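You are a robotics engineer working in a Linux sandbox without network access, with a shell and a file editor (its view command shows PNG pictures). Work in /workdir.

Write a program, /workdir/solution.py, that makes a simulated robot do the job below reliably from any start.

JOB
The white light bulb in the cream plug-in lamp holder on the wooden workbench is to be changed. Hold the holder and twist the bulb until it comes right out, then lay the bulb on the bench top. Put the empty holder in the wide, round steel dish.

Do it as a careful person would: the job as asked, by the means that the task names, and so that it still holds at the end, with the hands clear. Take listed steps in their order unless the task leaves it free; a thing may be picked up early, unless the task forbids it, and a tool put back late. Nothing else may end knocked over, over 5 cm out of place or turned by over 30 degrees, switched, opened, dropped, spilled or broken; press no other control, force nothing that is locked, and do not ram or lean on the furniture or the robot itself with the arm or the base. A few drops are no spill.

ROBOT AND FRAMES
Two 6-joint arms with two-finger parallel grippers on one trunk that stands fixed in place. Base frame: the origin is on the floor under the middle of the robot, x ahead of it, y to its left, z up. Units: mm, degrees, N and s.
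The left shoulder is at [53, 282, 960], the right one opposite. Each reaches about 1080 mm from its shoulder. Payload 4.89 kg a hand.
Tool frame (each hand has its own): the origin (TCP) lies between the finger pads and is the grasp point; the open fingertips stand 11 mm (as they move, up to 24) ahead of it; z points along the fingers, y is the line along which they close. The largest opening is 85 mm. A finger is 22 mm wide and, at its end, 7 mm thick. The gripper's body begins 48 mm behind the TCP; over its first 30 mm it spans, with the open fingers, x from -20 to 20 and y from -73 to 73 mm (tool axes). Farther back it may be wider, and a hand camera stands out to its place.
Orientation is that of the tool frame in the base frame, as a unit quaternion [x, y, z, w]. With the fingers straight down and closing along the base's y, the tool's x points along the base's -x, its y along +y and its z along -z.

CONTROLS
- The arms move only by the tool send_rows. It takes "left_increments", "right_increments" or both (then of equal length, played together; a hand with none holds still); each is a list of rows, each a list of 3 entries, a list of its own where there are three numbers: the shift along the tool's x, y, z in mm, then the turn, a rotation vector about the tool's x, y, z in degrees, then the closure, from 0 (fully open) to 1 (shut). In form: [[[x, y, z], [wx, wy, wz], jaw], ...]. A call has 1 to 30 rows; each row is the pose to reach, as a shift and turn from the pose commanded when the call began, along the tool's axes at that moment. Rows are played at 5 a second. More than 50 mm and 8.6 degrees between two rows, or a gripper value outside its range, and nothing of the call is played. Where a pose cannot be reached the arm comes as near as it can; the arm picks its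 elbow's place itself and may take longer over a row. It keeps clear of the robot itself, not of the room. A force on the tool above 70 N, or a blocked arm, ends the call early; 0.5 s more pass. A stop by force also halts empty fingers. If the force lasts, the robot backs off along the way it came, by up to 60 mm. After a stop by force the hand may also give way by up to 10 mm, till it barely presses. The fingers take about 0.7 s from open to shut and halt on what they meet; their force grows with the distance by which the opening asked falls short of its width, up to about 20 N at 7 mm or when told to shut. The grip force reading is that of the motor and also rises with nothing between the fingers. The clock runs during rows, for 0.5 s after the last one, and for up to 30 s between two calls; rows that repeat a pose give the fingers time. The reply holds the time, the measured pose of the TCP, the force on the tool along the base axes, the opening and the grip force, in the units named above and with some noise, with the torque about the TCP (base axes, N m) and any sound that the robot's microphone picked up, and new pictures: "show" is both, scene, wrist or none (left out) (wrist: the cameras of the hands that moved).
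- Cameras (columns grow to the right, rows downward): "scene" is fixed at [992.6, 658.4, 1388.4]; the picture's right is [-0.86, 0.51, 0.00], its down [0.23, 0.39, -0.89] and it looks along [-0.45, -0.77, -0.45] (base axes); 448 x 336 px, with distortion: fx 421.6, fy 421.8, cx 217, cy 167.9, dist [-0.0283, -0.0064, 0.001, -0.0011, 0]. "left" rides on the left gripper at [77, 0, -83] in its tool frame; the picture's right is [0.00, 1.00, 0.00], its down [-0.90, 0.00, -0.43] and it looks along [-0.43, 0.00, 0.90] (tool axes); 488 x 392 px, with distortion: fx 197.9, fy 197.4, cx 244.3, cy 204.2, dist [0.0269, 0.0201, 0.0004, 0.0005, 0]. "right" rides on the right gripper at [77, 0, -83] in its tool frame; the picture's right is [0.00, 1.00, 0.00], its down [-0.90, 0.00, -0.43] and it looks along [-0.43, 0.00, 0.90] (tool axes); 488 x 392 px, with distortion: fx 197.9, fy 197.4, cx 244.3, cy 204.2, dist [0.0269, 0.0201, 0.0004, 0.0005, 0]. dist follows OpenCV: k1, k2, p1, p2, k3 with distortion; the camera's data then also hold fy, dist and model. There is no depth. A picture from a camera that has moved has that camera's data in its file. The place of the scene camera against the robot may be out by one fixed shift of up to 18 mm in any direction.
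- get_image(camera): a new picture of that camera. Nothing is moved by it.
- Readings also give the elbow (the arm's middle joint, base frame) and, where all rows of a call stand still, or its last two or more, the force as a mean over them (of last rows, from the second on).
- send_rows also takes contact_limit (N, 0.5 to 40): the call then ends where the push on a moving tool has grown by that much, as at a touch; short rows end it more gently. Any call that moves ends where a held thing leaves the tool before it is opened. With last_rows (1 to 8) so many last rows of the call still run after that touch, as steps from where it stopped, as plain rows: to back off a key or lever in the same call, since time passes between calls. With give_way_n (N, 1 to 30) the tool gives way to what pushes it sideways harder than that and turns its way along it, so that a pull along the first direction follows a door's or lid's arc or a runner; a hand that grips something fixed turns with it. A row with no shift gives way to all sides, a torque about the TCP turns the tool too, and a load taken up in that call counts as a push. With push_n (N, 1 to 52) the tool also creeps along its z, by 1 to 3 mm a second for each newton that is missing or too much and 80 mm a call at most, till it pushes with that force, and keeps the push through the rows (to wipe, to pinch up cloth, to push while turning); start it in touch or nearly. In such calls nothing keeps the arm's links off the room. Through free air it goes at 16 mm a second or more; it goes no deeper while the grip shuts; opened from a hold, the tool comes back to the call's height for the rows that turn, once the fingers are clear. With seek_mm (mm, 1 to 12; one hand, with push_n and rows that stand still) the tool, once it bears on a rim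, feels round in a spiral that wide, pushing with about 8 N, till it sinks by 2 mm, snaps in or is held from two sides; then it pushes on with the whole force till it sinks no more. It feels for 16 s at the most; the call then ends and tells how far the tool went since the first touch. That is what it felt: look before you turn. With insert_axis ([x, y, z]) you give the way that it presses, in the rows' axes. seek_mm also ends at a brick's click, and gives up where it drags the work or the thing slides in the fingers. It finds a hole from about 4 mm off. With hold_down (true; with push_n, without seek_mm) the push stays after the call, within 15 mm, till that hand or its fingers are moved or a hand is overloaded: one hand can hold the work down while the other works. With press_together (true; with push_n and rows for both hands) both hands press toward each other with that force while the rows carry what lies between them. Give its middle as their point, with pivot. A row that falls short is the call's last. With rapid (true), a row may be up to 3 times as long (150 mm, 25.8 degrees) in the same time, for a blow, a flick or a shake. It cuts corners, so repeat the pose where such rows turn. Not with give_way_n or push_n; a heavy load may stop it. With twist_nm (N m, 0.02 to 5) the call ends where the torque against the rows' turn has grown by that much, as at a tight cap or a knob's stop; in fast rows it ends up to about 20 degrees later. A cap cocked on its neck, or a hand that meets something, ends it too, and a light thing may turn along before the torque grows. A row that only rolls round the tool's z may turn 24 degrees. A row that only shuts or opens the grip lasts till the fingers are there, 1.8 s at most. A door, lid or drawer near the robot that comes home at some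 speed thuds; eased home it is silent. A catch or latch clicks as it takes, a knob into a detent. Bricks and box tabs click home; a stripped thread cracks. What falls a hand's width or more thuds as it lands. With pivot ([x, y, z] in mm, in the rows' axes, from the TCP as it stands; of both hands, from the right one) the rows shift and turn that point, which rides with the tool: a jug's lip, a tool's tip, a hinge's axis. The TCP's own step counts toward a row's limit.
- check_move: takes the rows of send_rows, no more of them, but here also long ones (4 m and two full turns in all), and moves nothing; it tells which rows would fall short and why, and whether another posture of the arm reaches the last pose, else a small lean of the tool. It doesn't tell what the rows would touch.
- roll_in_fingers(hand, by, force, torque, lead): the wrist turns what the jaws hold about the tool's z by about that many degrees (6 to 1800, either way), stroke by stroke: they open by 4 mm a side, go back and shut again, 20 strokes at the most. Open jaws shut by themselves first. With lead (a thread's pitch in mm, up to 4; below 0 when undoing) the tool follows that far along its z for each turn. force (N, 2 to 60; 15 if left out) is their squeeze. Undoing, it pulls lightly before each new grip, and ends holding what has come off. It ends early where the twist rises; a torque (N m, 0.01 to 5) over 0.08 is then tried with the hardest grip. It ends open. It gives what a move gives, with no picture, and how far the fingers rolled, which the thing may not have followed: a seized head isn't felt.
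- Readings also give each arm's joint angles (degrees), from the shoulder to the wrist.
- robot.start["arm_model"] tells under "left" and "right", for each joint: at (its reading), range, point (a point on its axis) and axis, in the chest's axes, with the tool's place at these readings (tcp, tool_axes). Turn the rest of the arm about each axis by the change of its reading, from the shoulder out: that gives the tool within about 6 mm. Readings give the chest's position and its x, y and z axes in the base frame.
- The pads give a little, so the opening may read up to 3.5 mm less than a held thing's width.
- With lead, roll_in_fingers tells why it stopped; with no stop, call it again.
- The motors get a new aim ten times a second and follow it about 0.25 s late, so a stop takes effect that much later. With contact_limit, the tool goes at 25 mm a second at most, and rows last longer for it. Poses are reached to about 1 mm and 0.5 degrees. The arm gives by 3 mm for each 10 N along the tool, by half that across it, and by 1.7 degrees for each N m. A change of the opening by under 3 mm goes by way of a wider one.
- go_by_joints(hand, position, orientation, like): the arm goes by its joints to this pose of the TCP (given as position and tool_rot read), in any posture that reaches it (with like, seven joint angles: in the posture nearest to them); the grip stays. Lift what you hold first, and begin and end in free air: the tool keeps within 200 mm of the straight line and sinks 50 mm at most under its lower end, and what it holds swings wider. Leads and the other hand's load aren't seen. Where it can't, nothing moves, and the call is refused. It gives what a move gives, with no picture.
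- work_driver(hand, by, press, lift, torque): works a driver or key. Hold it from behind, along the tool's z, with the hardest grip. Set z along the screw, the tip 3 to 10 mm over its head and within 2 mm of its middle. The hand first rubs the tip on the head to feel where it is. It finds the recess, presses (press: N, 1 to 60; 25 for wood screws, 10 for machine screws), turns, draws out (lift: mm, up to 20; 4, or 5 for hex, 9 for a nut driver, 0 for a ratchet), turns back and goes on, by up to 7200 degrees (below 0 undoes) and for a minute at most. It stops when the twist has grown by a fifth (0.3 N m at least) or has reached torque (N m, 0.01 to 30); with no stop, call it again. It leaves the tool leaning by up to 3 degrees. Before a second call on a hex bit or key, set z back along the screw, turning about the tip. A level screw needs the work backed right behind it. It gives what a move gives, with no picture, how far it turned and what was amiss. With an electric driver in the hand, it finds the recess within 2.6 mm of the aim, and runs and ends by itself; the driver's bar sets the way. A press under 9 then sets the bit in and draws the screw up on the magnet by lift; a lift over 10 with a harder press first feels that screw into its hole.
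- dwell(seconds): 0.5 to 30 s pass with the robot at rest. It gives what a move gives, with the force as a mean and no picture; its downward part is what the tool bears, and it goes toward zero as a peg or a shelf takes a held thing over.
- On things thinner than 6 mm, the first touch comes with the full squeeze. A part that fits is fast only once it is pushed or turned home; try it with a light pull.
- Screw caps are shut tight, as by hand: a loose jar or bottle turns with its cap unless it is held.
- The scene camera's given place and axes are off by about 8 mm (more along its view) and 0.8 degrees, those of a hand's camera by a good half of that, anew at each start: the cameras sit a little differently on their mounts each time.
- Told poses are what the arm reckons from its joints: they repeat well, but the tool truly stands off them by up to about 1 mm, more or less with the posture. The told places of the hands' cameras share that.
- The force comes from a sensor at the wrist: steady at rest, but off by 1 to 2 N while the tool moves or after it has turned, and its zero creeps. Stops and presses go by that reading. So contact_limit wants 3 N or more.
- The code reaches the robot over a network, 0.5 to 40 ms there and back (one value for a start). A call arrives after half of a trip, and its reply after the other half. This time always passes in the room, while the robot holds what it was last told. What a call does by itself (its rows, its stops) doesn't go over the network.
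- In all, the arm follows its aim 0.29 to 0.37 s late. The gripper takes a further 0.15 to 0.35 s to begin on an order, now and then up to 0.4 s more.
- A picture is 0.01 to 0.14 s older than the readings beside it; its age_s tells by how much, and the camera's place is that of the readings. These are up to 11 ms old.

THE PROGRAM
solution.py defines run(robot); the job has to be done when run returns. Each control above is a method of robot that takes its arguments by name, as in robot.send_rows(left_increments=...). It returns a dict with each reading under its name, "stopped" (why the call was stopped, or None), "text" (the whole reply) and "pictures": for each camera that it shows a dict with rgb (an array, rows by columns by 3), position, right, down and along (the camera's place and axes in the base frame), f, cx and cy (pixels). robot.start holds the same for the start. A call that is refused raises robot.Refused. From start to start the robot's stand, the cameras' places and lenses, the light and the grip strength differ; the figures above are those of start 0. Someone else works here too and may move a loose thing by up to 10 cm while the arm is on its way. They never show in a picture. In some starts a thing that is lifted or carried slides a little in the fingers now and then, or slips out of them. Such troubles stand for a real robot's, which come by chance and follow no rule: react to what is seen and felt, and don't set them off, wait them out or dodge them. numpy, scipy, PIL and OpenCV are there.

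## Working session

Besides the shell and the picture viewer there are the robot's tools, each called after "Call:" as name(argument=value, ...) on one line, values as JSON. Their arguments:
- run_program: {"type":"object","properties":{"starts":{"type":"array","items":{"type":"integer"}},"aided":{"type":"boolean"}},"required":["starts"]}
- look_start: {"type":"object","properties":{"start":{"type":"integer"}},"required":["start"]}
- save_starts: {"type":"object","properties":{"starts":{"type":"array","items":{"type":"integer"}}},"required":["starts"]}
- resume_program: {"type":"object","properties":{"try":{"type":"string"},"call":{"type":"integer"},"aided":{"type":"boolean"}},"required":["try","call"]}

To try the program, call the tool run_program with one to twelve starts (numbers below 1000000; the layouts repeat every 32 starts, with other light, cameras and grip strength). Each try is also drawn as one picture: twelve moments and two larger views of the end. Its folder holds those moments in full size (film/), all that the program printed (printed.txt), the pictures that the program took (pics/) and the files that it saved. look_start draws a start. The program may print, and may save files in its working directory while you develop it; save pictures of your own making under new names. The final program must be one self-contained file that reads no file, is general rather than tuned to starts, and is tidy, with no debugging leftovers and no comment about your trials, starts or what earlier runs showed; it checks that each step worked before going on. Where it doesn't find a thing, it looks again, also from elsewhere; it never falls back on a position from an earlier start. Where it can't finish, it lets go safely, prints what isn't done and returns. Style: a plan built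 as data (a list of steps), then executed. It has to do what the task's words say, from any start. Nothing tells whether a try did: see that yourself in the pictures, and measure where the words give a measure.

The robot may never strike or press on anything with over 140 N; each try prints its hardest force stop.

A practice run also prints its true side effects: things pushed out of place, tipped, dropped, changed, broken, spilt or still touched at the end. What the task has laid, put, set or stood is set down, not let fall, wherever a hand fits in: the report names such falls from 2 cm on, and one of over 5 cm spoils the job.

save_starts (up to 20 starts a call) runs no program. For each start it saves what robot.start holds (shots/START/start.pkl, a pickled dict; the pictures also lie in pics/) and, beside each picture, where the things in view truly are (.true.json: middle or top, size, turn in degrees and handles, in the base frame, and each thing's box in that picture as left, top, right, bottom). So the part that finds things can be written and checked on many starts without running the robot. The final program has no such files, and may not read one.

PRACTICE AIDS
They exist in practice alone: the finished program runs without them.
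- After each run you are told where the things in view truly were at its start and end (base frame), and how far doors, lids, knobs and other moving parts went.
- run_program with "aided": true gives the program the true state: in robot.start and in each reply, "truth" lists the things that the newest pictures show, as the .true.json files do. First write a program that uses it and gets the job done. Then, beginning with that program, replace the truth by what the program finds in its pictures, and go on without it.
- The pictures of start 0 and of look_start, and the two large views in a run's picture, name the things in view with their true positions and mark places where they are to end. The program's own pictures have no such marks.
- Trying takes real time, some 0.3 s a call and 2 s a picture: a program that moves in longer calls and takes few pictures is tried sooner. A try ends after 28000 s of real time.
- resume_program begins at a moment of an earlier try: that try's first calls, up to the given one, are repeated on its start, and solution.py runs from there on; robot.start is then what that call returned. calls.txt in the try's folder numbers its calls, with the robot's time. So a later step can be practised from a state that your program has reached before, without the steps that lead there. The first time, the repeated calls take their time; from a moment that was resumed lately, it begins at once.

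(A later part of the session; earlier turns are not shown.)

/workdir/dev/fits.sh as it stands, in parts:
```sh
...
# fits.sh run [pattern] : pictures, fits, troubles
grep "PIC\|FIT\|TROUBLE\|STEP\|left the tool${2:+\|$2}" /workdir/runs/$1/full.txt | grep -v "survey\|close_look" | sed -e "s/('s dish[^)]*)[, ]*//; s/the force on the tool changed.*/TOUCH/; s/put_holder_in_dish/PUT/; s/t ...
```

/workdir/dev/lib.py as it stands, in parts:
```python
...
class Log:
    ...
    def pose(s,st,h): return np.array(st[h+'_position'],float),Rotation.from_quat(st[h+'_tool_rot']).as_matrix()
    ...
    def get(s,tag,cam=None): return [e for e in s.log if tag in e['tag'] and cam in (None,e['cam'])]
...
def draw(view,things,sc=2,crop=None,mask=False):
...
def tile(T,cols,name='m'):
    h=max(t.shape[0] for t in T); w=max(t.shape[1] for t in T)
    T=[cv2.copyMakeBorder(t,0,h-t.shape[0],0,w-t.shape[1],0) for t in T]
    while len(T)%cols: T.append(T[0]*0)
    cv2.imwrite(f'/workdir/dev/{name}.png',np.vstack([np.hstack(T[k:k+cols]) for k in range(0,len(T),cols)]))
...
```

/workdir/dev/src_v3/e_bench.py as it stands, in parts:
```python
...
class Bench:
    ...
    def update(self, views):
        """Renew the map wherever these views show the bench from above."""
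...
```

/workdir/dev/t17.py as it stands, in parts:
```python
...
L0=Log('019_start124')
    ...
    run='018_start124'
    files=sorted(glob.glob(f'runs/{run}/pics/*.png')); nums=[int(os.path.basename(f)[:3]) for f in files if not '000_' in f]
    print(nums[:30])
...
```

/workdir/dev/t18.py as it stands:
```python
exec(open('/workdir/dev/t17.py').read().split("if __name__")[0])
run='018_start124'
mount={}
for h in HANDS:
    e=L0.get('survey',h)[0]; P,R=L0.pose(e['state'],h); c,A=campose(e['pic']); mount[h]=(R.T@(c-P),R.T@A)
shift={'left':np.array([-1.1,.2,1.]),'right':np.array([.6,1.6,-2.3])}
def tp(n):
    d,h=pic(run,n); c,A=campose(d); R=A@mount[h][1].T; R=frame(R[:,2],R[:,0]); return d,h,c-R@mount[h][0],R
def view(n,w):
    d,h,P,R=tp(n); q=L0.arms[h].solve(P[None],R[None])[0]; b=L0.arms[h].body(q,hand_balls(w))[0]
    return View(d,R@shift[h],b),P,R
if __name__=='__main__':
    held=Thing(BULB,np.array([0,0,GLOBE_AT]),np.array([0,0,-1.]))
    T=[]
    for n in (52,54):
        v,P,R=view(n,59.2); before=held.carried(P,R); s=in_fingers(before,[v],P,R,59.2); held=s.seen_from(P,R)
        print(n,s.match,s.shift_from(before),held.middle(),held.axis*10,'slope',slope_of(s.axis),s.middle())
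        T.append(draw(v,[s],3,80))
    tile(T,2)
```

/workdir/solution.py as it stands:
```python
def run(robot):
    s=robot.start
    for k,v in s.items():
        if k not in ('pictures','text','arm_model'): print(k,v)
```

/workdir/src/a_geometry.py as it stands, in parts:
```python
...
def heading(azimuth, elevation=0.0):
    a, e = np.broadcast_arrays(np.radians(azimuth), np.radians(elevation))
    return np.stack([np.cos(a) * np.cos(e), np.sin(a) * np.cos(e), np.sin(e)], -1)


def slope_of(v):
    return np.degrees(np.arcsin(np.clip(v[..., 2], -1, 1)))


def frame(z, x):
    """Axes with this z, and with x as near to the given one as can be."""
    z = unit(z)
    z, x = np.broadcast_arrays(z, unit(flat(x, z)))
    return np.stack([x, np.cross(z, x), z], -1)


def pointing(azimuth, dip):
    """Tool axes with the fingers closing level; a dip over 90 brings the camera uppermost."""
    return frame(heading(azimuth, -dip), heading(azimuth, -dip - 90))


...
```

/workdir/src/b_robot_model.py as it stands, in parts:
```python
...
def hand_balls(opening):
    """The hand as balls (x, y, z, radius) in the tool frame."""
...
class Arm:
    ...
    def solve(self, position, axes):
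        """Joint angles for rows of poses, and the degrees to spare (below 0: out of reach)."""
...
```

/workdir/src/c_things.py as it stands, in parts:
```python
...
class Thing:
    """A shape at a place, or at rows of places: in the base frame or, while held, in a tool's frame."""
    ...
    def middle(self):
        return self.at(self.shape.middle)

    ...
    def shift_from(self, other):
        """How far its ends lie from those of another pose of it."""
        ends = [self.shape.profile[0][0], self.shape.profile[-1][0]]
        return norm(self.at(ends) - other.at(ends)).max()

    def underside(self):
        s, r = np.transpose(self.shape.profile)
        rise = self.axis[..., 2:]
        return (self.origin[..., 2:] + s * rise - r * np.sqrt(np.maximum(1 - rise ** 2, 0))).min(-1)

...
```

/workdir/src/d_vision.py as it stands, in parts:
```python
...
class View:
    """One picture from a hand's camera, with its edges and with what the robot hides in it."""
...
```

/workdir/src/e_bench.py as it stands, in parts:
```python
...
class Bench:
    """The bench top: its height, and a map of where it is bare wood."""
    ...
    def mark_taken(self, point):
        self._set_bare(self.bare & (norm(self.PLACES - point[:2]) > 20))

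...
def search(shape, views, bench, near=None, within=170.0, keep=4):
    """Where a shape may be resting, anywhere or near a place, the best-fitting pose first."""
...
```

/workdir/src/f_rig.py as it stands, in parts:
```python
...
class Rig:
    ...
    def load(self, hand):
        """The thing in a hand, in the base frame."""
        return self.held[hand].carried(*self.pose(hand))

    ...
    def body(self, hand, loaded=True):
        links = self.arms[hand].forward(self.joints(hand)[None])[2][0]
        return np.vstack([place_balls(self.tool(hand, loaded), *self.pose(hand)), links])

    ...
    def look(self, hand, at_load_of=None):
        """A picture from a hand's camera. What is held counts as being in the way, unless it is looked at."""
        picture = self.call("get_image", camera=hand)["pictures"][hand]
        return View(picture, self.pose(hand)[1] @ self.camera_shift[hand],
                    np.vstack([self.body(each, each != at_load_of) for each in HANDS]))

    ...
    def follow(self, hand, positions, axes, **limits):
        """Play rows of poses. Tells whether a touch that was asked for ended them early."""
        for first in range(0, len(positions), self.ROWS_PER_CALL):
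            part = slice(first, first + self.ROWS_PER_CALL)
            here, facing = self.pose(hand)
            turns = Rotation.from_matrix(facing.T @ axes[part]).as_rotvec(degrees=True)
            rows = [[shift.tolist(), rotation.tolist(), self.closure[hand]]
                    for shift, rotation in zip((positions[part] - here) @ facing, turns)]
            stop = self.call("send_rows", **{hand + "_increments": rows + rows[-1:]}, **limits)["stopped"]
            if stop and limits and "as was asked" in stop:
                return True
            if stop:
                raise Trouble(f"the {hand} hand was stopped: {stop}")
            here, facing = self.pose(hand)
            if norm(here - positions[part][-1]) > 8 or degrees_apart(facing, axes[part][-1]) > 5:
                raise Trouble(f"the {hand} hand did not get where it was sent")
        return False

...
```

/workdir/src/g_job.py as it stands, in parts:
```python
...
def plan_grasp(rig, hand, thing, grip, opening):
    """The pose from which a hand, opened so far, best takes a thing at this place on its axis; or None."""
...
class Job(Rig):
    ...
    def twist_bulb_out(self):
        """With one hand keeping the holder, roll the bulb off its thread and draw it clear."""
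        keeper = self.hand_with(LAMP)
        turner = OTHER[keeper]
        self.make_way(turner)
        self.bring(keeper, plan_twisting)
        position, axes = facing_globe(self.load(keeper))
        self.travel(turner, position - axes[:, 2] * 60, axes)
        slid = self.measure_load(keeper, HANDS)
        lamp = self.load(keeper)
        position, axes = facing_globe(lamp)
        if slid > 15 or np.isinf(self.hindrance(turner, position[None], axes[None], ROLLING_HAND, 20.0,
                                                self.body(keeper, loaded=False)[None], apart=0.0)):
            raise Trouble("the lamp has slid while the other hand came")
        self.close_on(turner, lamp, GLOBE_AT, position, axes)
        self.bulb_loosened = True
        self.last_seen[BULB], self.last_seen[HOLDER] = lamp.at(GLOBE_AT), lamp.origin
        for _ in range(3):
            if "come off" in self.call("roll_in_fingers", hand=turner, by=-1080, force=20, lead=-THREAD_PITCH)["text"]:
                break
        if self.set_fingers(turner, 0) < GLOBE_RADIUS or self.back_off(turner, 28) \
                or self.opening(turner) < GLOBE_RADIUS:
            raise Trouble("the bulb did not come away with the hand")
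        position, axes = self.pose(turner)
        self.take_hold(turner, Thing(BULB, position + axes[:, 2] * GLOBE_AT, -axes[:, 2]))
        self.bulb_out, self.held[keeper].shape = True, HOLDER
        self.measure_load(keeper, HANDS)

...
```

View /workdir/dev/m.png

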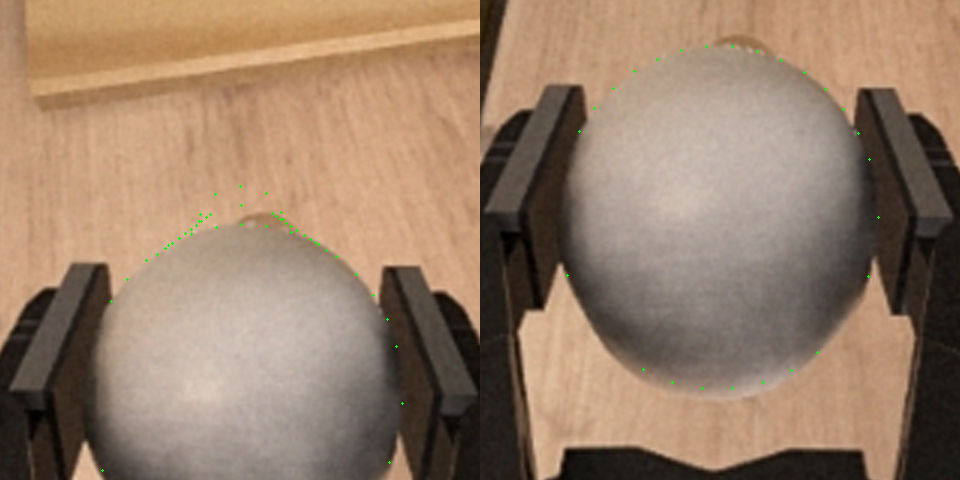

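```bash
cd /workdir; grep -n -A16 "def lower" dev/src_v2/g_job.py dev/src_v3/g_job.py | cut -c1-170; grep -h "lay_bulb/lower" runs/01[2-7]*/full.txt | sed -e "s/the force on the tool changed.*/TOUCH/; s/  */ /g" | cut -c1-170 | head -70
```

```text
dev/src_v2/g_job.py:318:    def lower(self, hand, position):
dev/src_v2/g_job.py-319-        """Lower a held thing till it is borne. Tells how far above the expected pose that was."""
dev/src_v2/g_job.py-320-        thing = self.load(hand)
dev/src_v2/g_job.py-321-        # A bulb lands on its cap, and its globe then comes down in an arc round that.
dev/src_v2/g_job.py-322-        way = UP - 0.4 * flat(thing.axis) * (thing.shape is BULB)
dev/src_v2/g_job.py-323-        self.feel(hand, position + way * 30)
dev/src_v2/g_job.py-324-        self.feel(hand, position - way * 10, force=4.0, step=2.5)
dev/src_v2/g_job.py-325-        for _ in range(3):
dev/src_v2/g_job.py-326-            if thing.shape is BULB and self.pose(hand)[0][2] > position[2] + 4:
dev/src_v2/g_job.py-327-                self.feel(hand, position - way * 3, force=8.0, step=2.5)
dev/src_v2/g_job.py-328-        return self.pose(hand)[0][2] - position[2]
dev/src_v2/g_job.py-329-
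dev/src_v2/g_job.py-330-    def release(self, hand):
dev/src_v2/g_job.py-331-        thing = self.let_go(hand)
dev/src_v2/g_job.py-332-        self.lying[thing.shape] = thing
dev/src_v2/g_job.py-333-        self.set_fingers(hand, self.opening(hand) + 18)
dev/src_v2/g_job.py-334-        position, axes = self.pose(hand)
--
dev/src_v3/g_job.py:343:    def lower(self, hand, position):
dev/src_v3/g_job.py-344-        """Lower a held thing till it is borne. Tells how far above the expected pose that was."""
dev/src_v3/g_job.py-345-        thing = self.load(hand)
dev/src_v3/g_job.py-346-        if thing.shape is not BULB:
dev/src_v3/g_job.py-347-            if not self.feel(hand, position + UP * 30):
dev/src_v3/g_job.py-348-                self.feel(hand, position - UP * 25, force=4.0, step=2.5)
dev/src_v3/g_job.py-349-            return self.pose(hand)[0][2] - position[2]
dev/src_v3/g_job.py-350-        # A bulb lands on its cap, and its globe then comes down in an arc round that.
dev/src_v3/g_job.py-351-        way = UP - 0.4 * flat(thing.axis)
dev/src_v3/g_job.py-352-        self.feel(hand, position + way * 30)
dev/src_v3/g_job.py-353-        self.feel(hand, position - way * 10, force=4.0, step=2.5)
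dev/src_v3/g_job.py-354-        for _ in range(3):
dev/src_v3/g_job.py-355-            here = self.pose(hand)[0]
dev/src_v3/g_job.py-356-            if here[2] > position[2] + 4:
dev/src_v3/g_job.py-357-                self.feel(hand, here - (UP + 0.6 * unit(flat(thing.axis))) * (here[2] - position[2] + 3),
dev/src_v3/g_job.py-358-                          force=8.0, step=2.5)
dev/src_v3/g_job.py-359-        return self.pose(hand)[0][2] - position[2]
 123.7 #39 send lay_bulb/lower/feel right 8 [815.6 200.4 948.3] z [ 0. 9. -5.] w 59.2 q [ 20. 66. 41. 137. 35. 126.] F [1.1, -0.3, 0.3] 
 126.8 #40 send lay_bulb/lower/feel right 18 [816.4 191.4 925.4] z [-0. 9. -5.] w 59.2 q [ 19. 66. 43. 139. 35. 125.] F [-0.2, 0.7, -0.1] stopped in row 13 (right hand): 
 128.4 #41 send lay_bulb/lower/feel right 5 [816.8 188.3 917.5] z [ 0. 9. -5.] w 59.2 q [ 19. 67. 44. 141. 35. 125.] F [1.3, -0.9, 3.1] 
 126.2 #42 send lay_bulb/lower/feel right 8 [866.4 203.9 945.6] z [ 1. 8. -6.] w 59.6 q [ 20. 72. 28. 136. 45. 136.] F [-0.3, 0.7, -0.5] 
 130.2 #43 send lay_bulb/lower/feel right 18 [864.1 192. 910.1] z [ 1. 8. -6.] w 59.1 q [ 20. 72. 33. 140. 44. 135.] F [0.0, 0.2, 1.6] stopped in row 17 (right hand): TOU
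 171.3 #55 send lay_bulb/lower/feel right 8 [817.3 206. 946.2] z [ 1. 8. -6.] w 58.9 q [ 22. 63. 46. 146. 46. 138.] F [-1.3, 0.1, 0.8] 
 174.5 #56 send lay_bulb/lower/feel right 18 [815.7 197.3 921.7] z [ 1. 8. -6.] w 58.9 q [ 21. 64. 49. 149. 46. 137.] F [0.4, 0.4, -1.6] stopped in row 13 (right hand): T
 176.2 #57 send lay_bulb/lower/feel right 5 [815.4 194.5 917.2] z [ 1. 8. -6.] w 58.9 q [ 21. 64. 49. 150. 45. 137.] F [-0.2, -1.6, 5.6] 
 124.2 #40 send lay_bulb/lower/feel right 8 [864.8 204.6 938.6] z [ 1. 8. -6.] w 59.5 q [ 20. 72. 28. 137. 45. 136.] F [-0.2, -0.1, 0.0] 
 126.4 #41 send lay_bulb/lower/feel right 18 [863.6 200.5 927.1] z [ 1. 8. -6.] w 59.5 q [ 20. 72. 31. 139. 45. 136.] F [0.5, 0.4, -0.4] stopped in row 8 (right hand): TO
 129.1 #42 send lay_bulb/lower/feel right 10 [863.2 195.2 911.7] z [ 1. 8. -6.] w 59.5 q [ 20. 72. 33. 141. 44. 135.] F [-0.4, 0.0, 1.2] stopped in row 10 (right hand): T
 120.6 #41 send lay_bulb/lower/feel right 8 [819.7 214. 936.5] z [ 1. 8. -6.] w 58.3 q [ 23. 65. 41. 138. 50. 135.] F [-0.4, 0.1, -0.2] 
 123.1 #42 send lay_bulb/lower/feel right 18 [818.3 208.1 920.1] z [ 1. 8. -6.] w 58.3 q [ 22. 65. 43. 141. 50. 134.] F [0.2, 0.0, -0.1] stopped in row 10 (right hand): T
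 125.3 #43 send lay_bulb/lower/feel right 8 [818. 202.9 906.4] z [ 1. 8. -6.] w 58.3 q [ 22. 65. 45. 143. 49. 134.] F [-0.7, -0.8, 3.4] 
 123.2 #39 send lay_bulb/lower/feel right 8 [817.1 202.6 946. ] z [-0. 8. -6.] w 59.3 q [ 20. 66. 38. 130. 40. 123.] F [0.2, 0.2, -0.9] 
 126.5 #40 send lay_bulb/lower/feel right 18 [816.6 192.7 918.8] z [ 0. 8. -6.] w 59.3 q [ 20. 66. 41. 133. 40. 122.] F [0.0, -0.1, -0.3] stopped in row 14 (right hand): 
 131.9 #44 send lay_bulb/lower/feel right 8 [822.6 205.6 940. ] z [ 4. 6. -7.] w 58.7 q [ 26. 60. 48. 148. 66. 155.] F [0.5, 0.1, 0.1] 
 133.9 #45 send lay_bulb/lower/feel right 18 [821.2 202.3 929.8] z [ 4. 6. -7.] w 58.7 q [ 26. 60. 50. 150. 66. 155.] F [0.4, -0.1, -0.6] stopped in row 7 (right hand): T
 136.8 #46 send lay_bulb/lower/feel right 11 [818.3 196.4 909.7] z [ 4. 6. -7.] w 58.7 q [ 25. 60. 53. 153. 66. 154.] F [-1.0, 0.7, 4.8] 
 195.9 #72 send lay_bulb/lower/feel right 8 [817.8 203. 940.6] z [ 3. 7. -6.] w 59.1 q [ 24. 61. 50. 150. 57. 146.] F [-0.3, 0.0, -0.7] 
 199.6 #73 send lay_bulb/lower/feel right 18 [815.1 193. 909.9] z [ 3. 7. -6.] w 59.1 q [ 23. 61. 53. 154. 56. 146.] F [0.2, -0.4, 1.3] stopped in row 16 (right hand): TO
 129.8 #42 send lay_bulb/lower/feel right 8 [818.6 210.8 937.1] z [ 1. 8. -6.] w 58.7 q [ 23. 64. 42. 139. 50. 135.] F [-0.3, 0.0, 0.2] 
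 131.9 #43 send lay_bulb/lower/feel right 18 [818.2 206.9 926.1] z [ 1. 8. -6.] w 58.7 q [ 22. 64. 43. 140. 50. 135.] F [0.2, -0.1, 0.1] stopped in row 8 (right hand): TO
 134.6 #44 send lay_bulb/lower/feel right 10 [817.7 200.3 909. ] z [ 1. 8. -6.] w 58.7 q [ 22. 64. 46. 143. 49. 134.] F [0.2, -0.3, 5.9] 
 126.8 #39 send lay_bulb/lower/feel right 8 [769.4 204.5 944. ] z [ 1. 8. -6.] w 58.8 q [ 24. 56. 57. 146. 51. 136.] F [-1.4, 0.3, -0.5] 
 128.8 #40 send lay_bulb/lower/feel right 18 [768.5 200.3 932. ] z [ 1. 8. -6.] w 58.8 q [ 23. 56. 58. 148. 50. 136.] F [0.4, 0.0, 0.0] stopped in row 8 (right hand): TOU
 131.5 #41 send lay_bulb/lower/feel right 10 [768.9 193.9 912.9] z [ 1. 8. -6.] w 58.8 q [ 23. 57. 60. 151. 50. 136.] F [0.9, -0.3, 4.7] 
 126.6 #39 send lay_bulb/lower/feel right 8 [769.9 199.3 949.1] z [ 3. 7. -6.] w 58.9 q [ 25. 54. 62. 155. 57. 147.] F [0.3, 0.2, 0.1] 
 129.2 #40 send lay_bulb/lower/feel right 18 [767.5 194.3 931.5] z [ 3. 7. -6.] w 58.9 q [ 24. 54. 64. 158. 57. 147.] F [-0.3, 0.1, -0.4] stopped in row 10 (right hand): 
 131.4 #41 send lay_bulb/lower/feel right 8 [767. 190.5 919.4] z [ 3. 7. -6.] w 58.9 q [ 24. 55. 65. 160. 56. 147.] F [-0.4, -1.1, 2.9] 
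 135.3 #44 send lay_bulb/lower/feel right 8 [865.9 201.6 940.1] z [ 1. 8. -6.] w 59.5 q [ 21. 72. 24. 128. 49. 132.] F [-0.2, 0.4, -0.9] 
 138.9 #45 send lay_bulb/lower/feel right 18 [864.6 191.4 910.4] z [ 1. 8. -6.] w 59.5 q [ 20. 72. 30. 133. 48. 132.] F [-0.8, -0.7, 1.9] stopped in row 15 (right hand): 
 178.3 #66 send lay_bulb/lower/feel right 8 [769. 202.7 940. ] z [ 1. 8. -6.] w 59.2 q [ 24. 56. 57. 147. 50. 136.] F [0.3, 0.5, -0.1] 
 180.1 #67 send lay_bulb/lower/feel right 18 [769.2 200.3 933. ] z [ 1. 8. -6.] w 59.2 q [ 23. 56. 58. 147. 50. 136.] F [0.7, 0.0, 0.1] stopped in row 6 (right hand): TOU
 183.2 #68 send lay_bulb/lower/feel right 12 [769.9 192.5 912. ] z [ 1. 8. -6.] w 59.2 q [ 23. 57. 60. 150. 49. 135.] F [0.0, -0.4, 0.8] stopped in row 12 (right hand): T
 130.1 #39 send lay_bulb/lower/feel right 7 [866.4 200.6 946.4] z [ 3. 7. -6.] w 59.1 q [ 22. 68. 34. 140. 55. 144.] F [-0.2, 0.1, 0.0] 
 132.5 #40 send lay_bulb/lower/feel right 18 [864.8 195.9 930.9] z [ 3. 7. -6.] w 59.1 q [ 22. 68. 36. 143. 55. 144.] F [0.1, -0.7, -0.8] stopped in row 10 (right hand): 
 135.1 #41 send lay_bulb/lower/feel right 9 [863.6 190.8 914.6] z [ 3. 7. -6.] w 59.1 q [ 22. 68. 39. 145. 55. 144.] F [-0.1, -0.4, 2.4] 
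 137.1 #42 send lay_bulb/lower/feel right 8 [817.8 213. 933.2] z [ 1. 8. -6.] w 58.5 q [ 23. 64. 42. 139. 50. 135.] F [-0.1, -0.3, 0.1] 
 138.9 #43 send lay_bulb/lower/feel right 18 [817.8 209.9 925.7] z [ 1. 8. -6.] w 58.5 q [ 23. 64. 43. 140. 50. 135.] F [-0.2, 0.1, 0.0] stopped in row 6 (right hand): TO
 142.1 #44 send lay_bulb/lower/feel right 13 [819.3 224.4 905.3] z [ 1. 8. -6.] w 58.5 q [ 24. 68. 40. 140. 50. 136.] F [-0.5, -1.8, 6.1] 
 139.4 #40 send lay_bulb/lower/feel right 8 [817.6 205.1 938.7] z [ 1. 8. -6.] w 58.7 q [ 22. 63. 43. 139. 50. 134.] F [0.4, 0.1, -0.4] 
 141.3 #41 send lay_bulb/lower/feel right 18 [817. 202.4 929.7] z [ 1. 8. -6.] w 58.7 q [ 22. 63. 44. 140. 50. 134.] F [-0.5, 0.1, -0.2] stopped in row 7 (right hand): TO
 144.9 #42 send lay_bulb/lower/feel right 13 [819.1 216.2 909.8] z [ 1. 8. -6.] w 58.7 q [ 23. 66. 42. 141. 50. 135.] F [0.9, -0.6, 1.7] stopped in row 13 (right hand): T
 135.1 #40 send lay_bulb/lower/feel right 8 [817.3 205.8 941.5] z [ 1. 8. -6.] w 59.1 q [ 22. 63. 43. 139. 50. 135.] F [-0.1, -1.0, -0.4] 
 137.1 #41 send lay_bulb/lower/feel right 19 [816.7 201.8 930.6] z [ 1. 8. -6.] w 59.1 q [ 22. 63. 45. 141. 49. 135.] F [0.2, 0.3, -0.8] stopped in row 7 (right hand): TO
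 140.1 #42 send lay_bulb/lower/feel right 12 [819.3 215. 910.6] z [ 1. 8. -6.] w 59.1 q [ 23. 66. 42. 142. 50. 136.] F [-0.2, -1.1, 4.3] 
 136.4 #40 send lay_bulb/lower/feel right 8 [867.9 204.1 939.6] z [ 3. 6. -7.] w 59.5 q [ 24. 67. 34. 140. 66. 153.] F [-0.5, -0.2, 0.2] 
 138.0 #41 send lay_bulb/lower/feel right 18 [867. 201.8 933.9] z [ 3. 6. -7.] w 59.5 q [ 24. 67. 35. 141. 66. 153.] F [-0.3, -0.6, -0.6] stopped in row 5 (right hand): T
 141.5 #42 send lay_bulb/lower/feel right 14 [874.7 216.1 910.3] z [ 4. 6. -7.] w 59.5 q [ 25. 72. 28. 140. 66. 154.] F [-0.2, -1.2, 5.4] 
 175.7 #55 send lay_bulb/lower/feel right 8 [770.4 204.5 940.4] z [ 1. 8. -6.] w 58.8 q [ 24. 56. 56. 146. 50. 136.] F [-0.8, 0.0, 0.6] 
 177.8 #56 send lay_bulb/lower/feel right 18 [768.8 201.3 928.4] z [ 1. 8. -6.] w 58.8 q [ 23. 57. 58. 148. 50. 136.] F [0.7, -0.6, -0.7] stopped in row 8 (right hand): T
 179.3 #57 send lay_bulb/lower/feel right 11 [770.1 203.8 927. ] z [ 1. 8. -6.] w 58.8 q [ 24. 57. 57. 148. 50. 136.] F [-0.4, 0.7, -1.6] stopped in row 5 (right hand): T
 180.8 #58 send lay_bulb/lower/feel right 10 [770.1 205.6 924.5] z [ 1. 8. -6.] w 58.8 q [ 24. 58. 57. 148. 50. 136.] F [0.7, -0.3, 1.4] stopped in row 4 (right hand): TO
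 183.2 #59 send lay_bulb/lower/feel right 9 [772.2 213.7 910.1] z [ 1. 8. -6.] w 58.8 q [ 24. 60. 56. 149. 50. 137.] F [0.2, -1.7, 4.6] 
 197.7 #63 send lay_bulb/lower/feel right 8 [868. 202.7 942.4] z [ 4. 6. -7.] w 59.1 q [ 24. 67. 34. 140. 66. 153.] F [0.1, 0.5, -0.3] 
 199.4 #64 send lay_bulb/lower/feel right 18 [867. 202. 935.5] z [ 3. 6. -7.] w 59.1 q [ 24. 67. 34. 140. 66. 153.] F [0.1, 0.7, -0.9] stopped in row 6 (right hand): TOUC
 202.9 #65 send lay_bulb/lower/feel right 14 [875.6 215.4 911.5] z [ 4. 6. -7.] w 59.1 q [ 25. 72. 28. 140. 66. 154.] F [-0.7, -1.9, 4.2] 
 214.2 #72 send lay_bulb/lower/feel right 8 [818. 205.1 937.2] z [ 1. 8. -6.] w 58.3 q [ 22. 63. 43. 139. 50. 134.] F [-0.7, -0.4, -0.4] 
 228.4 #78 send lay_bulb/lower/feel right 8 [817.7 210.1 931.1] z [ 1. 8. -6.] w 58.3 q [ 23. 64. 43. 139. 50. 135.] F [-0.4, 0.0, 0.5] 
 230.0 #79 send lay_bulb/lower/feel right 18 [817.5 207.8 925.3] z [ 1. 8. -6.] w 58.3 q [ 22. 64. 44. 140. 50. 135.] F [0.1, 0.1, -0.9] stopped in row 5 (right hand): TO
 233.4 #80 send lay_bulb/lower/feel right 14 [820.4 223. 905.2] z [ 1. 8. -6.] w 58.3 q [ 23. 68. 40. 141. 50. 136.] F [0.1, -0.3, 0.6] stopped in row 14 (right hand): TO
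 234.8 #81 send lay_bulb/lower/feel right 5 [821. 224.3 905.1] z [ 1. 8. -6.] w 58.3 q [ 23. 68. 39. 141. 50. 136.] F [-0.1, 0.1, 1.1] stopped in row 4 (right hand): TOUC
 236.2 #82 send lay_bulb/lower/feel right 5 [820.9 224. 905.1] z [ 1. 8. -6.] w 58.3 q [ 23. 68. 39. 141. 50. 136.] F [0.4, 0.7, 2.7] stopped in row 4 (right hand): TOUCH
 129.5 #39 send lay_bulb/lower/feel right 7 [867.6 219.2 945.8] z [ 3. 6. -7.] w 59.2 q [ 25. 70. 28. 137. 66. 154.] F [-0.4, 0.2, -0.1] 
 131.6 #40 send lay_bulb/lower/feel right 18 [866.6 215.9 934.3] z [ 4. 6. -7.] w 59.2 q [ 25. 69. 31. 139. 66. 154.] F [0.3, 0.0, -0.6] stopped in row 8 (right hand): TO
 134.7 #41 send lay_bulb/lower/feel right 12 [872.8 227.3 912.6] z [ 3. 6. -7.] w 59.2 q [ 26. 74. 25. 138. 66. 154.] F [-0.5, -0.1, 1.9] 
 222.8 #76 send lay_bulb/lower/feel right 8 [774.5 202.3 940.3] z [ 2. 2. -10.] w 63.6 q [ 32. 65. 23. 102. 85. -18.] F [0.0, 0.2, -0.4] 
 226.6 #77 send lay_bulb/lower/feel right 18 [766.6 192.5 910.2] z [ 2. 2. -10.] w 63.1 q [ 32. 62. 33. 110. 85. -18.] F [0.4, 0.4, 1.8] stopped in row 16 (right hand): T
 248.5 #88 send lay_bulb/lower/feel right 8 [775.2 216.3 944.1] z [ 3. 2. -9.] w 63.1 q [ 34. 64. 28. 111. 91. 4.] F [-0.3, -0.2, 0.4] 
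```

```bash
cd /workdir; cat > dev/t19.py <<'E'
exec(open('/workdir/dev/t18.py').read().split("if __name__")[0])
class FakeRobot:
    class Refused(Exception): pass
pairs=[[view(n,85.)[0] for n in ns] for ns in ((2,5),(7,10))]
B=Bench(pairs); B.mark_taken(np.array([817,200,900.]))
V=[view(n,85.) for n in (108,110)]
F=search(BULB,[v[0] for v in V],B,np.array([925.,244,900]))
for f in F: print(f.match,f.middle(),f.axis*10,f.underside())
r=FakeRobot(); r.start=L0.start; J=Job(r); J.bench=B
def park(h,P,R,w=85.):
    q=J.arms[h].solve(P[None],R[None])[0][0]; a=np.zeros(7); a[Arm.JOINTS]=q
    J.readings.update({h+'_position':P,h+'_tool_rot':Rotation.from_matrix(R).as_quat(),h+'_joint angles':a,h+'_gripper_width':w})
for h in HANDS: park(h,np.array([680.,SIDE[h]*400,1180]),pointing(0,90))
J.lying[DISH]=Thing(DISH,np.array([880.,-200,880]),UP)
for h in HANDS:
  for sp in (25,10):
    print(h,sp,plan_grasp(J,h,F[0],GLOBE_AT,60+sp))
tile([draw(v[0],F[:1],2) for v in V],2)
E
python3 dev/t19.py
```

```text
Traceback (most recent call last):
  File "/workdir/dev/t19.py", line 1, in <module>
    exec(open('/workdir/dev/t18.py').read().split("if __name__")[0])
    ~~~~^^^^^^^^^^^^^^^^^^^^^^^^^^^^^^^^^^^^^^^^^^^^^^^^^^^^^^^^^^^^
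  File "<string>", line 1
    exec(open('/workdir/dev/t17.py').read().split("
                                                  ^
SyntaxError: unterminated string literal (detected at line 1)
```

View /workdir/dev/m.png

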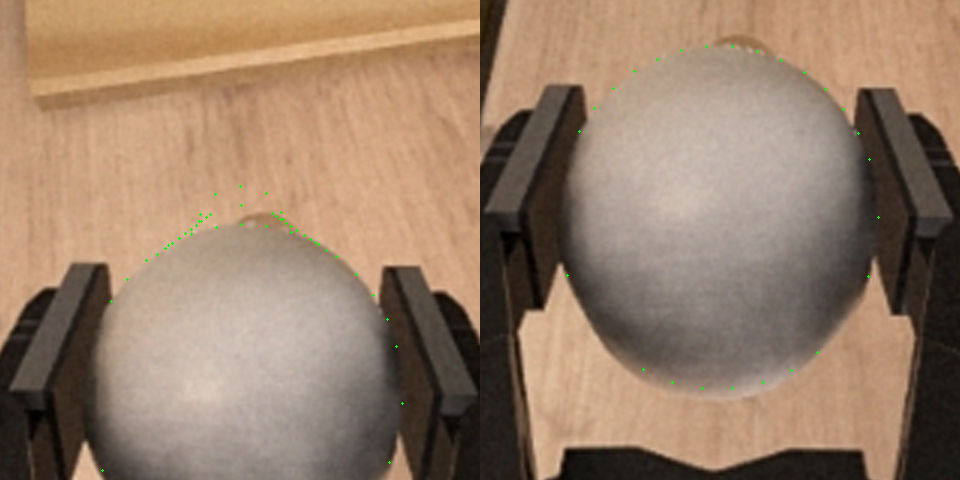

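```bash
cd /workdir; cat > dev/clean.py <<'E'
# helpers for runs made with the clean build (pictures only)
exec(open('/workdir/dev/lib.py').read())
import json,os
L0=Log('019_start124')
def pic(run,n):
    f=glob.glob(f'/workdir/runs/{run}/pics/{n:03d}_*.png')[0]; d=json.load(open(f[:-4]+'.json')); d['rgb']=cv2.imread(f)[:,:,::-1].copy(); return d,f.split('_')[-1][:-4]
def campose(d): return np.array(d['position']),np.array([d['right'],d['down'],d['along']]).T
mount={}
for h in HANDS:
    e=L0.get('survey',h)[0]; P,R=L0.pose(e['state'],h); c,A=campose(e['pic']); mount[h]=(R.T@(c-P),R.T@A)
run='018_start124'
shift={'left':np.array([-1.1,.2,1.]),'right':np.array([.6,1.6,-2.3])}
def tp(n):
    d,h=pic(run,n); c,A=campose(d); R=A@mount[h][1].T; R=frame(R[:,2],R[:,0]); return d,h,c-R@mount[h][0],R
def view(n,w):
    d,h,P,R=tp(n); q=L0.arms[h].solve(P[None],R[None])[0]; b=L0.arms[h].body(q,hand_balls(w))[0]
    return View(d,R@shift[h],b),P,R
class FakeRobot:
    class Refused(Exception): pass
def park(J,h,P,R,w=85.):
    q=J.arms[h].solve(P[None],R[None])[0][0]; a=np.zeros(7); a[Arm.JOINTS]=q
    J.readings.update({h+'_position':P,h+'_tool_rot':Rotation.from_matrix(R).as_quat(),h+'_joint angles':a,h+'_gripper_width':w})
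E
cat > dev/t19.py <<'E'
exec(open('/workdir/dev/clean.py').read())
pairs=[[view(n,85.)[0] for n in ns] for ns in ((2,5),(7,10))]
B=Bench(pairs); B.mark_taken(np.array([817,200,900.]))
V=[view(n,85.) for n in (108,110)]
F=search(BULB,[v[0] for v in V],B,np.array([925.,244,900]))
for f in F: print(f.match,f.middle(),f.axis*10,f.underside())
r=FakeRobot(); r.start=L0.start; J=Job(r); J.bench=B
for h in HANDS: park(J,h,np.array([680.,SIDE[h]*400,1180]),pointing(0,90))
J.lying[DISH]=Thing(DISH,np.array([880.,-200,880]),UP)
for h in HANDS:
  for sp in (25,10):
    print(h,sp,plan_grasp(J,h,F[0],GLOBE_AT,60+sp))
tile([draw(v[0],F[:1],1.5) for v in V],2)
E
python3 dev/t19.py
```

```text
0.914159098443569 [911.6 229.8 914.2] [-6.1 -7.4  2.8] 884.142346924468
0.6688574628884001 [911.5 229.8 913.4] [-6.8 -6.4 -3.7] 883.4590984579542
0.6215761083255353 [911.6 229.8 914.6] [-1.  -7.8 -6.2] 884.5634806481578
0.6170750689705515 [911.7 229.9 913.3] [ 1.9 -1.4 -9.7] 883.3642898567506
left 25 (array([911.6, 229.8, 914.2]), array([[ 0.6,  0.8,  0.1],
       [ 0.8, -0.6,  0. ],
       [ 0.1,  0.1, -1. ]]))
left 10 (array([911.6, 229.8, 914.2]), array([[ 0.6,  0.8,  0.1],
       [ 0.8, -0.6,  0. ],
       [ 0.1,  0.1, -1. ]]))
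right 25 (array([905. , 222.6, 922.7]), array([[ 0.4,  0.8,  0.5],
       [ 0.6, -0.6,  0.6],
       [ 0.8,  0.1, -0.7]]))
right 10 (array([905. , 222.6, 922.7]), array([[ 0.4,  0.8,  0.5],
       [ 0.6, -0.6,  0.6],
       [ 0.8,  0.1, -0.7]]))
```

View /workdir/dev/m.png

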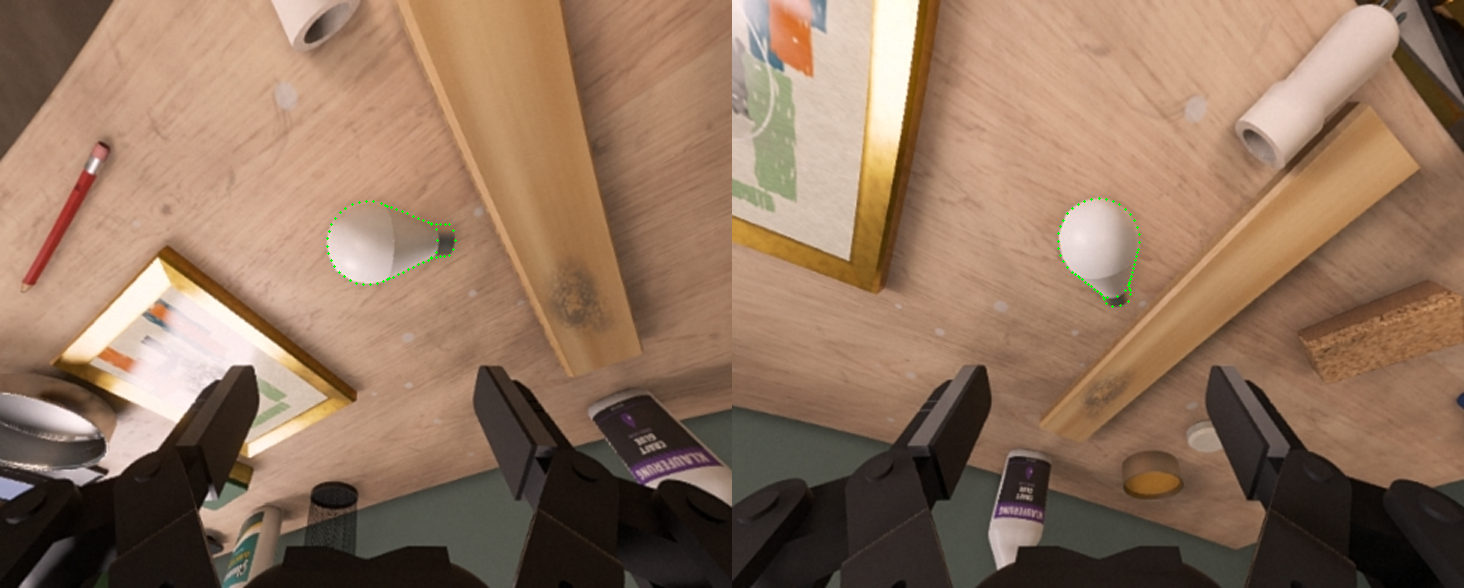

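```bash
cd /workdir; cat src/*.py | diff - runs/018_start124/solution.py && echo same; cat > dev/t19.py <<'E'
exec(open('/workdir/dev/clean.py').read())
pairs=[[view(n,85.)[0] for n in ns] for ns in ((2,5),(7,10))]
B=Bench(pairs); B.mark_taken(np.array([817,200,900.]))
r=FakeRobot(); r.start=L0.start; J=Job(r); J.bench=B
for h in HANDS: park(J,h,np.array([680.,SIDE[h]*400,1180]),pointing(0,90))
J.lying[DISH]=Thing(DISH,np.array([880.,-200,880]),UP)
V=[view(n,85.) for n in (108,110)]
H=search(HOLDER,[v[0] for v in V],B,np.array([762.,283,900]))
print([(f.match,f.middle()) for f in H[:2]])
J.lying[HOLDER]=H[0]
F=search(BULB,[v[0] for v in V],B,np.array([911.,230,900]))
f=F[0]; print(f.match,f.middle(),f.axis)
J.lying[BULB]=f
for dz in (-6,-4,-2,0,2,4):
  for sl in (10,16,22):
    ax=heading(np.degrees(np.arctan2(f.axis[1],f.axis[0])),sl)
    t=Thing(BULB,f.middle()+UP*dz-ax*GLOBE_AT,ax)
    print(dz,sl,'under %.1f'%t.underside(),[plan_grasp(J,h,t,GLOBE_AT,60+sp) is not None for h in HANDS for sp in (25,10)])
E
python3 dev/t19.py
```

```text
same
[(np.float64(0.6963101000663502), array([766. , 284.7, 900.3])), (np.float64(0.4829433815114968), array([786.6, 286.1, 903.2]))]
0.914159098443569 [911.6 229.8 914.2] [-0.6 -0.7  0.3]
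-6 10 under 878.2 [True, True, False, False]
-6 16 under 878.2 [True, True, False, False]
-6 22 under 872.2 [True, True, False, False]
-4 10 under 880.2 [True, True, True, True]
-4 16 under 880.2 [True, True, True, True]
-4 22 under 874.2 [True, True, True, True]
-2 10 under 882.2 [True, True, True, True]
-2 16 under 882.2 [True, True, True, True]
-2 22 under 876.2 [True, True, True, True]
0 10 under 884.2 [True, True, True, True]
0 16 under 884.2 [True, True, True, True]
0 22 under 878.2 [True, True, True, True]
2 10 under 886.2 [True, True, True, True]
2 16 under 886.2 [True, True, True, True]
2 22 under 880.2 [True, True, True, True]
4 10 under 888.2 [True, True, True, True]
4 16 under 888.2 [True, True, True, True]
4 22 under 882.2 [True, True, True, True]
```

```bash
cd /workdir; cat > dev/t20.py <<'E'
exec(open('/workdir/dev/clean.py').read())
exec(open('/workdir/runs/018_start124/solution.py').read().replace('def run(','def run_('))
calls=[l.split()[-1] for l in open(f'runs/{run}/calls.txt')]
nums=sorted(int(os.path.basename(f)[:3]) for f in glob.glob(f'runs/{run}/pics/*.png') if '000_' not in f)
class Stop(BaseException): pass
class R:
    class Refused(Exception): pass
    def __init__(s): s.start=L0.start; s.st={k:v for k,v in L0.start.items() if k.startswith(('left','right'))}; s.n=0; s.k=0
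    def setp(s,h,P,Rm):
        q=L0.arms[h].solve(P[None],Rm[None])[0][0]; a=np.zeros(7); a[Arm.JOINTS]=q
        s.st.update({h+'_position':P,h+'_tool_rot':Rotation.from_matrix(Rm).as_quat(),h+'_joint angles':a})
    def tick(s,c):
        s.n+=1
        if calls[s.n-1]!=c: print('MISMATCH',s.n,c,calls[s.n-1])
    def get_image(s,camera):
        s.tick('get_image'); d,h,P,Rm=tp(nums[s.k]); s.k+=1; print(s.n,'pic',nums[s.k-1],h,camera,P-np.array(s.st[h+'_position'])); s.setp(h,P,Rm)
        return dict(s.st,pictures={h:d},stopped=None,text='')
    def send_rows(s,contact_limit=None,**a):
        s.tick('send_rows'); h=list(a)[0].split('_')[0]; rows=a[h+'_increments']; P,Rm=L0.pose(s.st,h); stop=None
        sh,ro,c=rows[-1]
        if s.n in TOUCH: sh=np.array(sh)*TOUCH[s.n]; stop='as was asked'
        s.setp(h,P+Rm@np.array(sh),Rm@Rotation.from_rotvec(ro,degrees=True).as_matrix())
        s.st[h+'_gripper_width']=max(85*(1-c),{'left':32.5,'right':59.2}[h]) if c==1 else 85*(1-c)
        print(s.n,h,s.st[h+'_position'],len(rows),contact_limit)
        return dict(s.st,stopped=stop,text='')
    def roll_in_fingers(s,**a):
        s.tick('roll_in_fingers'); P,Rm=L0.pose(s.st,'right'); d,h,P2,R2=tp(44); s.setp('right',P2+R2[:,2]*28,R2); return dict(s.st,stopped=None,text='come off')
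    def dwell(s,**a):
        s.tick('dwell')
        if s.n>85: raise Stop
        return dict(s.st,stopped=None,text='')
TOUCH={43:.15,44:.1,45:.1,46:.1,51:.9,52:.05,77:.5,78:.1}
_pg=plan_grasp
def plan_grasp(rig,hand,thing,grip,opening):
    r=_pg(rig,hand,thing,grip,opening); print('GRASP',hand,thing.middle(),thing.axis,grip,opening,r is not None,{s.name:t.middle() for s,t in rig.lying.items()}); return r
_if=in_fingers
def in_fingers(b,*a):
    r=_if(b,*a); print('INHAND',r.shape.name,'%.2f'%r.match,'shift %.0f slope %.0f'%(r.shift_from(b),slope_of(r.axis))); return r
try: run_(R())
except Stop: pass
E
timeout 550 python3 dev/t20.py 2>&1 | cut -c1-220 | tail -120
```

```text
GRASP left [924.2  41.3 924. ] [ 0.  -1.   0.2] -50.0 53.55820895522388 True {'dish': array([ 878.7, -196.5,  882.3]), 'lamp': array([924.2,  41.3, 924. ])}
14 left [ 911.3  177.  1016.9] 18 None
15 pic 20 left left [-0.9  1.5  0.6]
16 left [915.8 161.  956.5] 14 6.0
17 pic 22 left left [-0.4 -0.4  0.4]
18 left [919.8 148.7 910. ] 11 6.0
19 left [919.8 148.7 910. ] 3 None
20 left [919.8 148.7 946. ] 5 None
21 pic 27 left left [-0.4  0.8  0.8]
INHAND lamp 0.63 shift 3 slope 13
22 left [881.5 324.3 960.5] 11 None
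23 pic 30 left left [0.3 0.2 0. ]
INHAND lamp 0.70 shift 0 slope 30
24 right [ 818.9  164.5 1037.5] 26 None
25 right [ 823.9  185.1 1032.3] 2 None
26 pic 34 left left [-0.8 -0.3 -0.1]
27 pic 35 right right [-0.4 -0.6 -0.6]
INHAND lamp 0.63 shift 1 slope 30
28 right [ 844.7  231.6 1001.4] 13 6.0
29 right [ 844.7  231.6 1001.4] 3 None
31 right [ 838.7  219.5 1007.8] 3 None
32 right [ 828.7  197.5 1022.1] 7 8.0
33 pic 43 left left [-0.2 -1.3  0.1]
34 pic 44 right right [0. 0. 0.]
INHAND holder 0.56 shift 2 slope 31
35 left [880.8 425.  950. ] 7 None
36 right [822.9 196.8 998.3] 26 None
37 right [817.1 196.1 974.7] 26 None
38 right [816. 196. 970.] 6 None
39 pic 52 right right [-1.1 -0.4 -0.6]
INHAND bulb 0.46 shift 11 slope 42
40 right [815.9 197.9 978.1] 5 None
41 pic 54 right right [ 0.9 -0.3 -0.6]
INHAND bulb 0.47 shift 8 slope 44
42 right [816.3 206.6 948.1] 8 6.0
43 right [816.2 204.8 942.1] 18 4.0
44 right [816.3 206.5 939.4] 14 8.0
45 right [816.3 207.9 937. ] 13 8.0
46 right [816.4 209.2 934.8] 12 8.0
47 right [863.5 234.9 979.8] 26 None
48 right [874.7 241.  966.4] 7 None
49 right [882.8 246.2 936.4] 8 6.0
50 right [871.9 239.2 896.4] 18 4.0
51 right [871.9 239.2 895.1] 2 4.0
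52 right [871.9 239.2 895.1] 3 None
53 right [853.7 228.7 946. ] 12 8.0
lay the bulb on the bench top: the bulb met something above the bench top
MISMATCH 54 dwell send_rows
MISMATCH 55 send_rows dwell
55 right [823.1 211.  981.3] 11 8.0
56 right [ 680. -400. 1180.] 23 None
57 left [ 877.6  242.1 1054.2] 22 None
MISMATCH 58 get_image send_rows
58 pic 77 left left [18.2 11.2 -0. ]
MISMATCH 59 send_rows get_image
59 left [ 877.6  242.5 1054.2] 14 None
MISMATCH 60 get_image send_rows
60 pic 79 left left [17.8 11.9  0.5]
MISMATCH 61 send_rows get_image
61 right [ 801.6  -70.  1154.7] 13 None
MISMATCH 62 get_image send_rows
62 pic 81 right right [-0.2  0.3  0.2]
MISMATCH 63 send_rows get_image
63 right [ 841.6 -300.  1154.7] 9 None
MISMATCH 64 get_image send_rows
64 pic 84 right right [ 0.8 -0.1  1.1]
MISMATCH 65 send_rows get_image
65 right [ 680. -400. 1180.] 8 None
66 right [ 903.7 -333.7 1054.2] 10 None
MISMATCH 67 get_image send_rows
67 pic 87 right right [ -69.2 -143.1   -2.7]
MISMATCH 68 send_rows get_image
68 right [ 903.7 -333.3 1054.2] 14 None
MISMATCH 69 get_image send_rows
69 pic 90 right right [ -69.3 -111.7   -2.5]
MISMATCH 70 send_rows get_image
70 right [ 834.7 -476.4 1051.8] 14 None
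MISMATCH 71 get_image send_rows
71 pic 92 right right [ 68.6 142.6   1.7]
MISMATCH 72 send_rows get_image
72 right [ 834.7 -445.3 1051.8] 14 None
MISMATCH 73 get_image send_rows
73 pic 94 right right [ 68.5 112.8   2.6]
MISMATCH 74 send_rows get_image
74 left [878.4 257.2 975. ] 10 None
75 left [878.4 257.2 945. ] 7 6.0
76 left [878.4 257.2 890. ] 23 4.0
77 left [878.4 257.2 892.5] 3 4.0
78 left [878.4 257.2 892.5] 3 None
79 left [880.8 256.8 947.4] 12 8.0
80 left [ 801.6   70.  1154.7] 11 None
81 pic 102 left left [-0.6 -0.5 -0.1]
82 left [ 841.6  300.  1154.7] 9 None
83 pic 105 left left [0.  1.1 1.1]
84 left [ 680.  400. 1180.] 8 None
85 left [ 912.7  229.2 1054.2] 12 None
86 pic 108 left left [-1.9 -0.1 -1.1]
87 left [ 912.7  229.6 1054.2] 14 None
88 pic 110 left left [-0.3  0.1  1.1]
89 right [ 680. -400. 1180.] 10 None
GRASP left [911.6 229.9 914.1] [-0.6 -0.7  0.3] 54.5 85.0 True {'dish': array([ 878.7, -196.5,  882.3]), 'holder': array([864. , 260. , 876.9]), 'bulb': array([911.6, 229.9, 914.1])}
90 left [ 901.5  218.5 1033.9] 26 None
MISMATCH 91 send_rows dwell
91 left [ 899.3  216.3 1029.6] 6 None
MISMATCH 92 get_image send_rows
92 pic 117 left left [11.6 12.5 25. ]
MISMATCH 93 send_rows get_image
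93 left [906.1 223.4 964.8] 19 6.0
MISMATCH 94 get_image send_rows
94 pic 119 left left [ 5.7  6.8 90.3]
MISMATCH 95 send_rows get_image
95 left [911.4 229.6 942.2] 26 6.0
96 left [911.3 229.4 919.7] 6 6.0
MISMATCH 97 send_rows get_image
97 left [911.3 229.4 919.7] 3 None
98 left [911.3 229.4 919.7] 3 None
MISMATCH 99 send_rows get_image
99 left [907.2 224.8 959.2] 9 8.0
lay the bulb on the bench top: the left hand did not get hold of the bulb
MISMATCH 100 dwell send_rows
```

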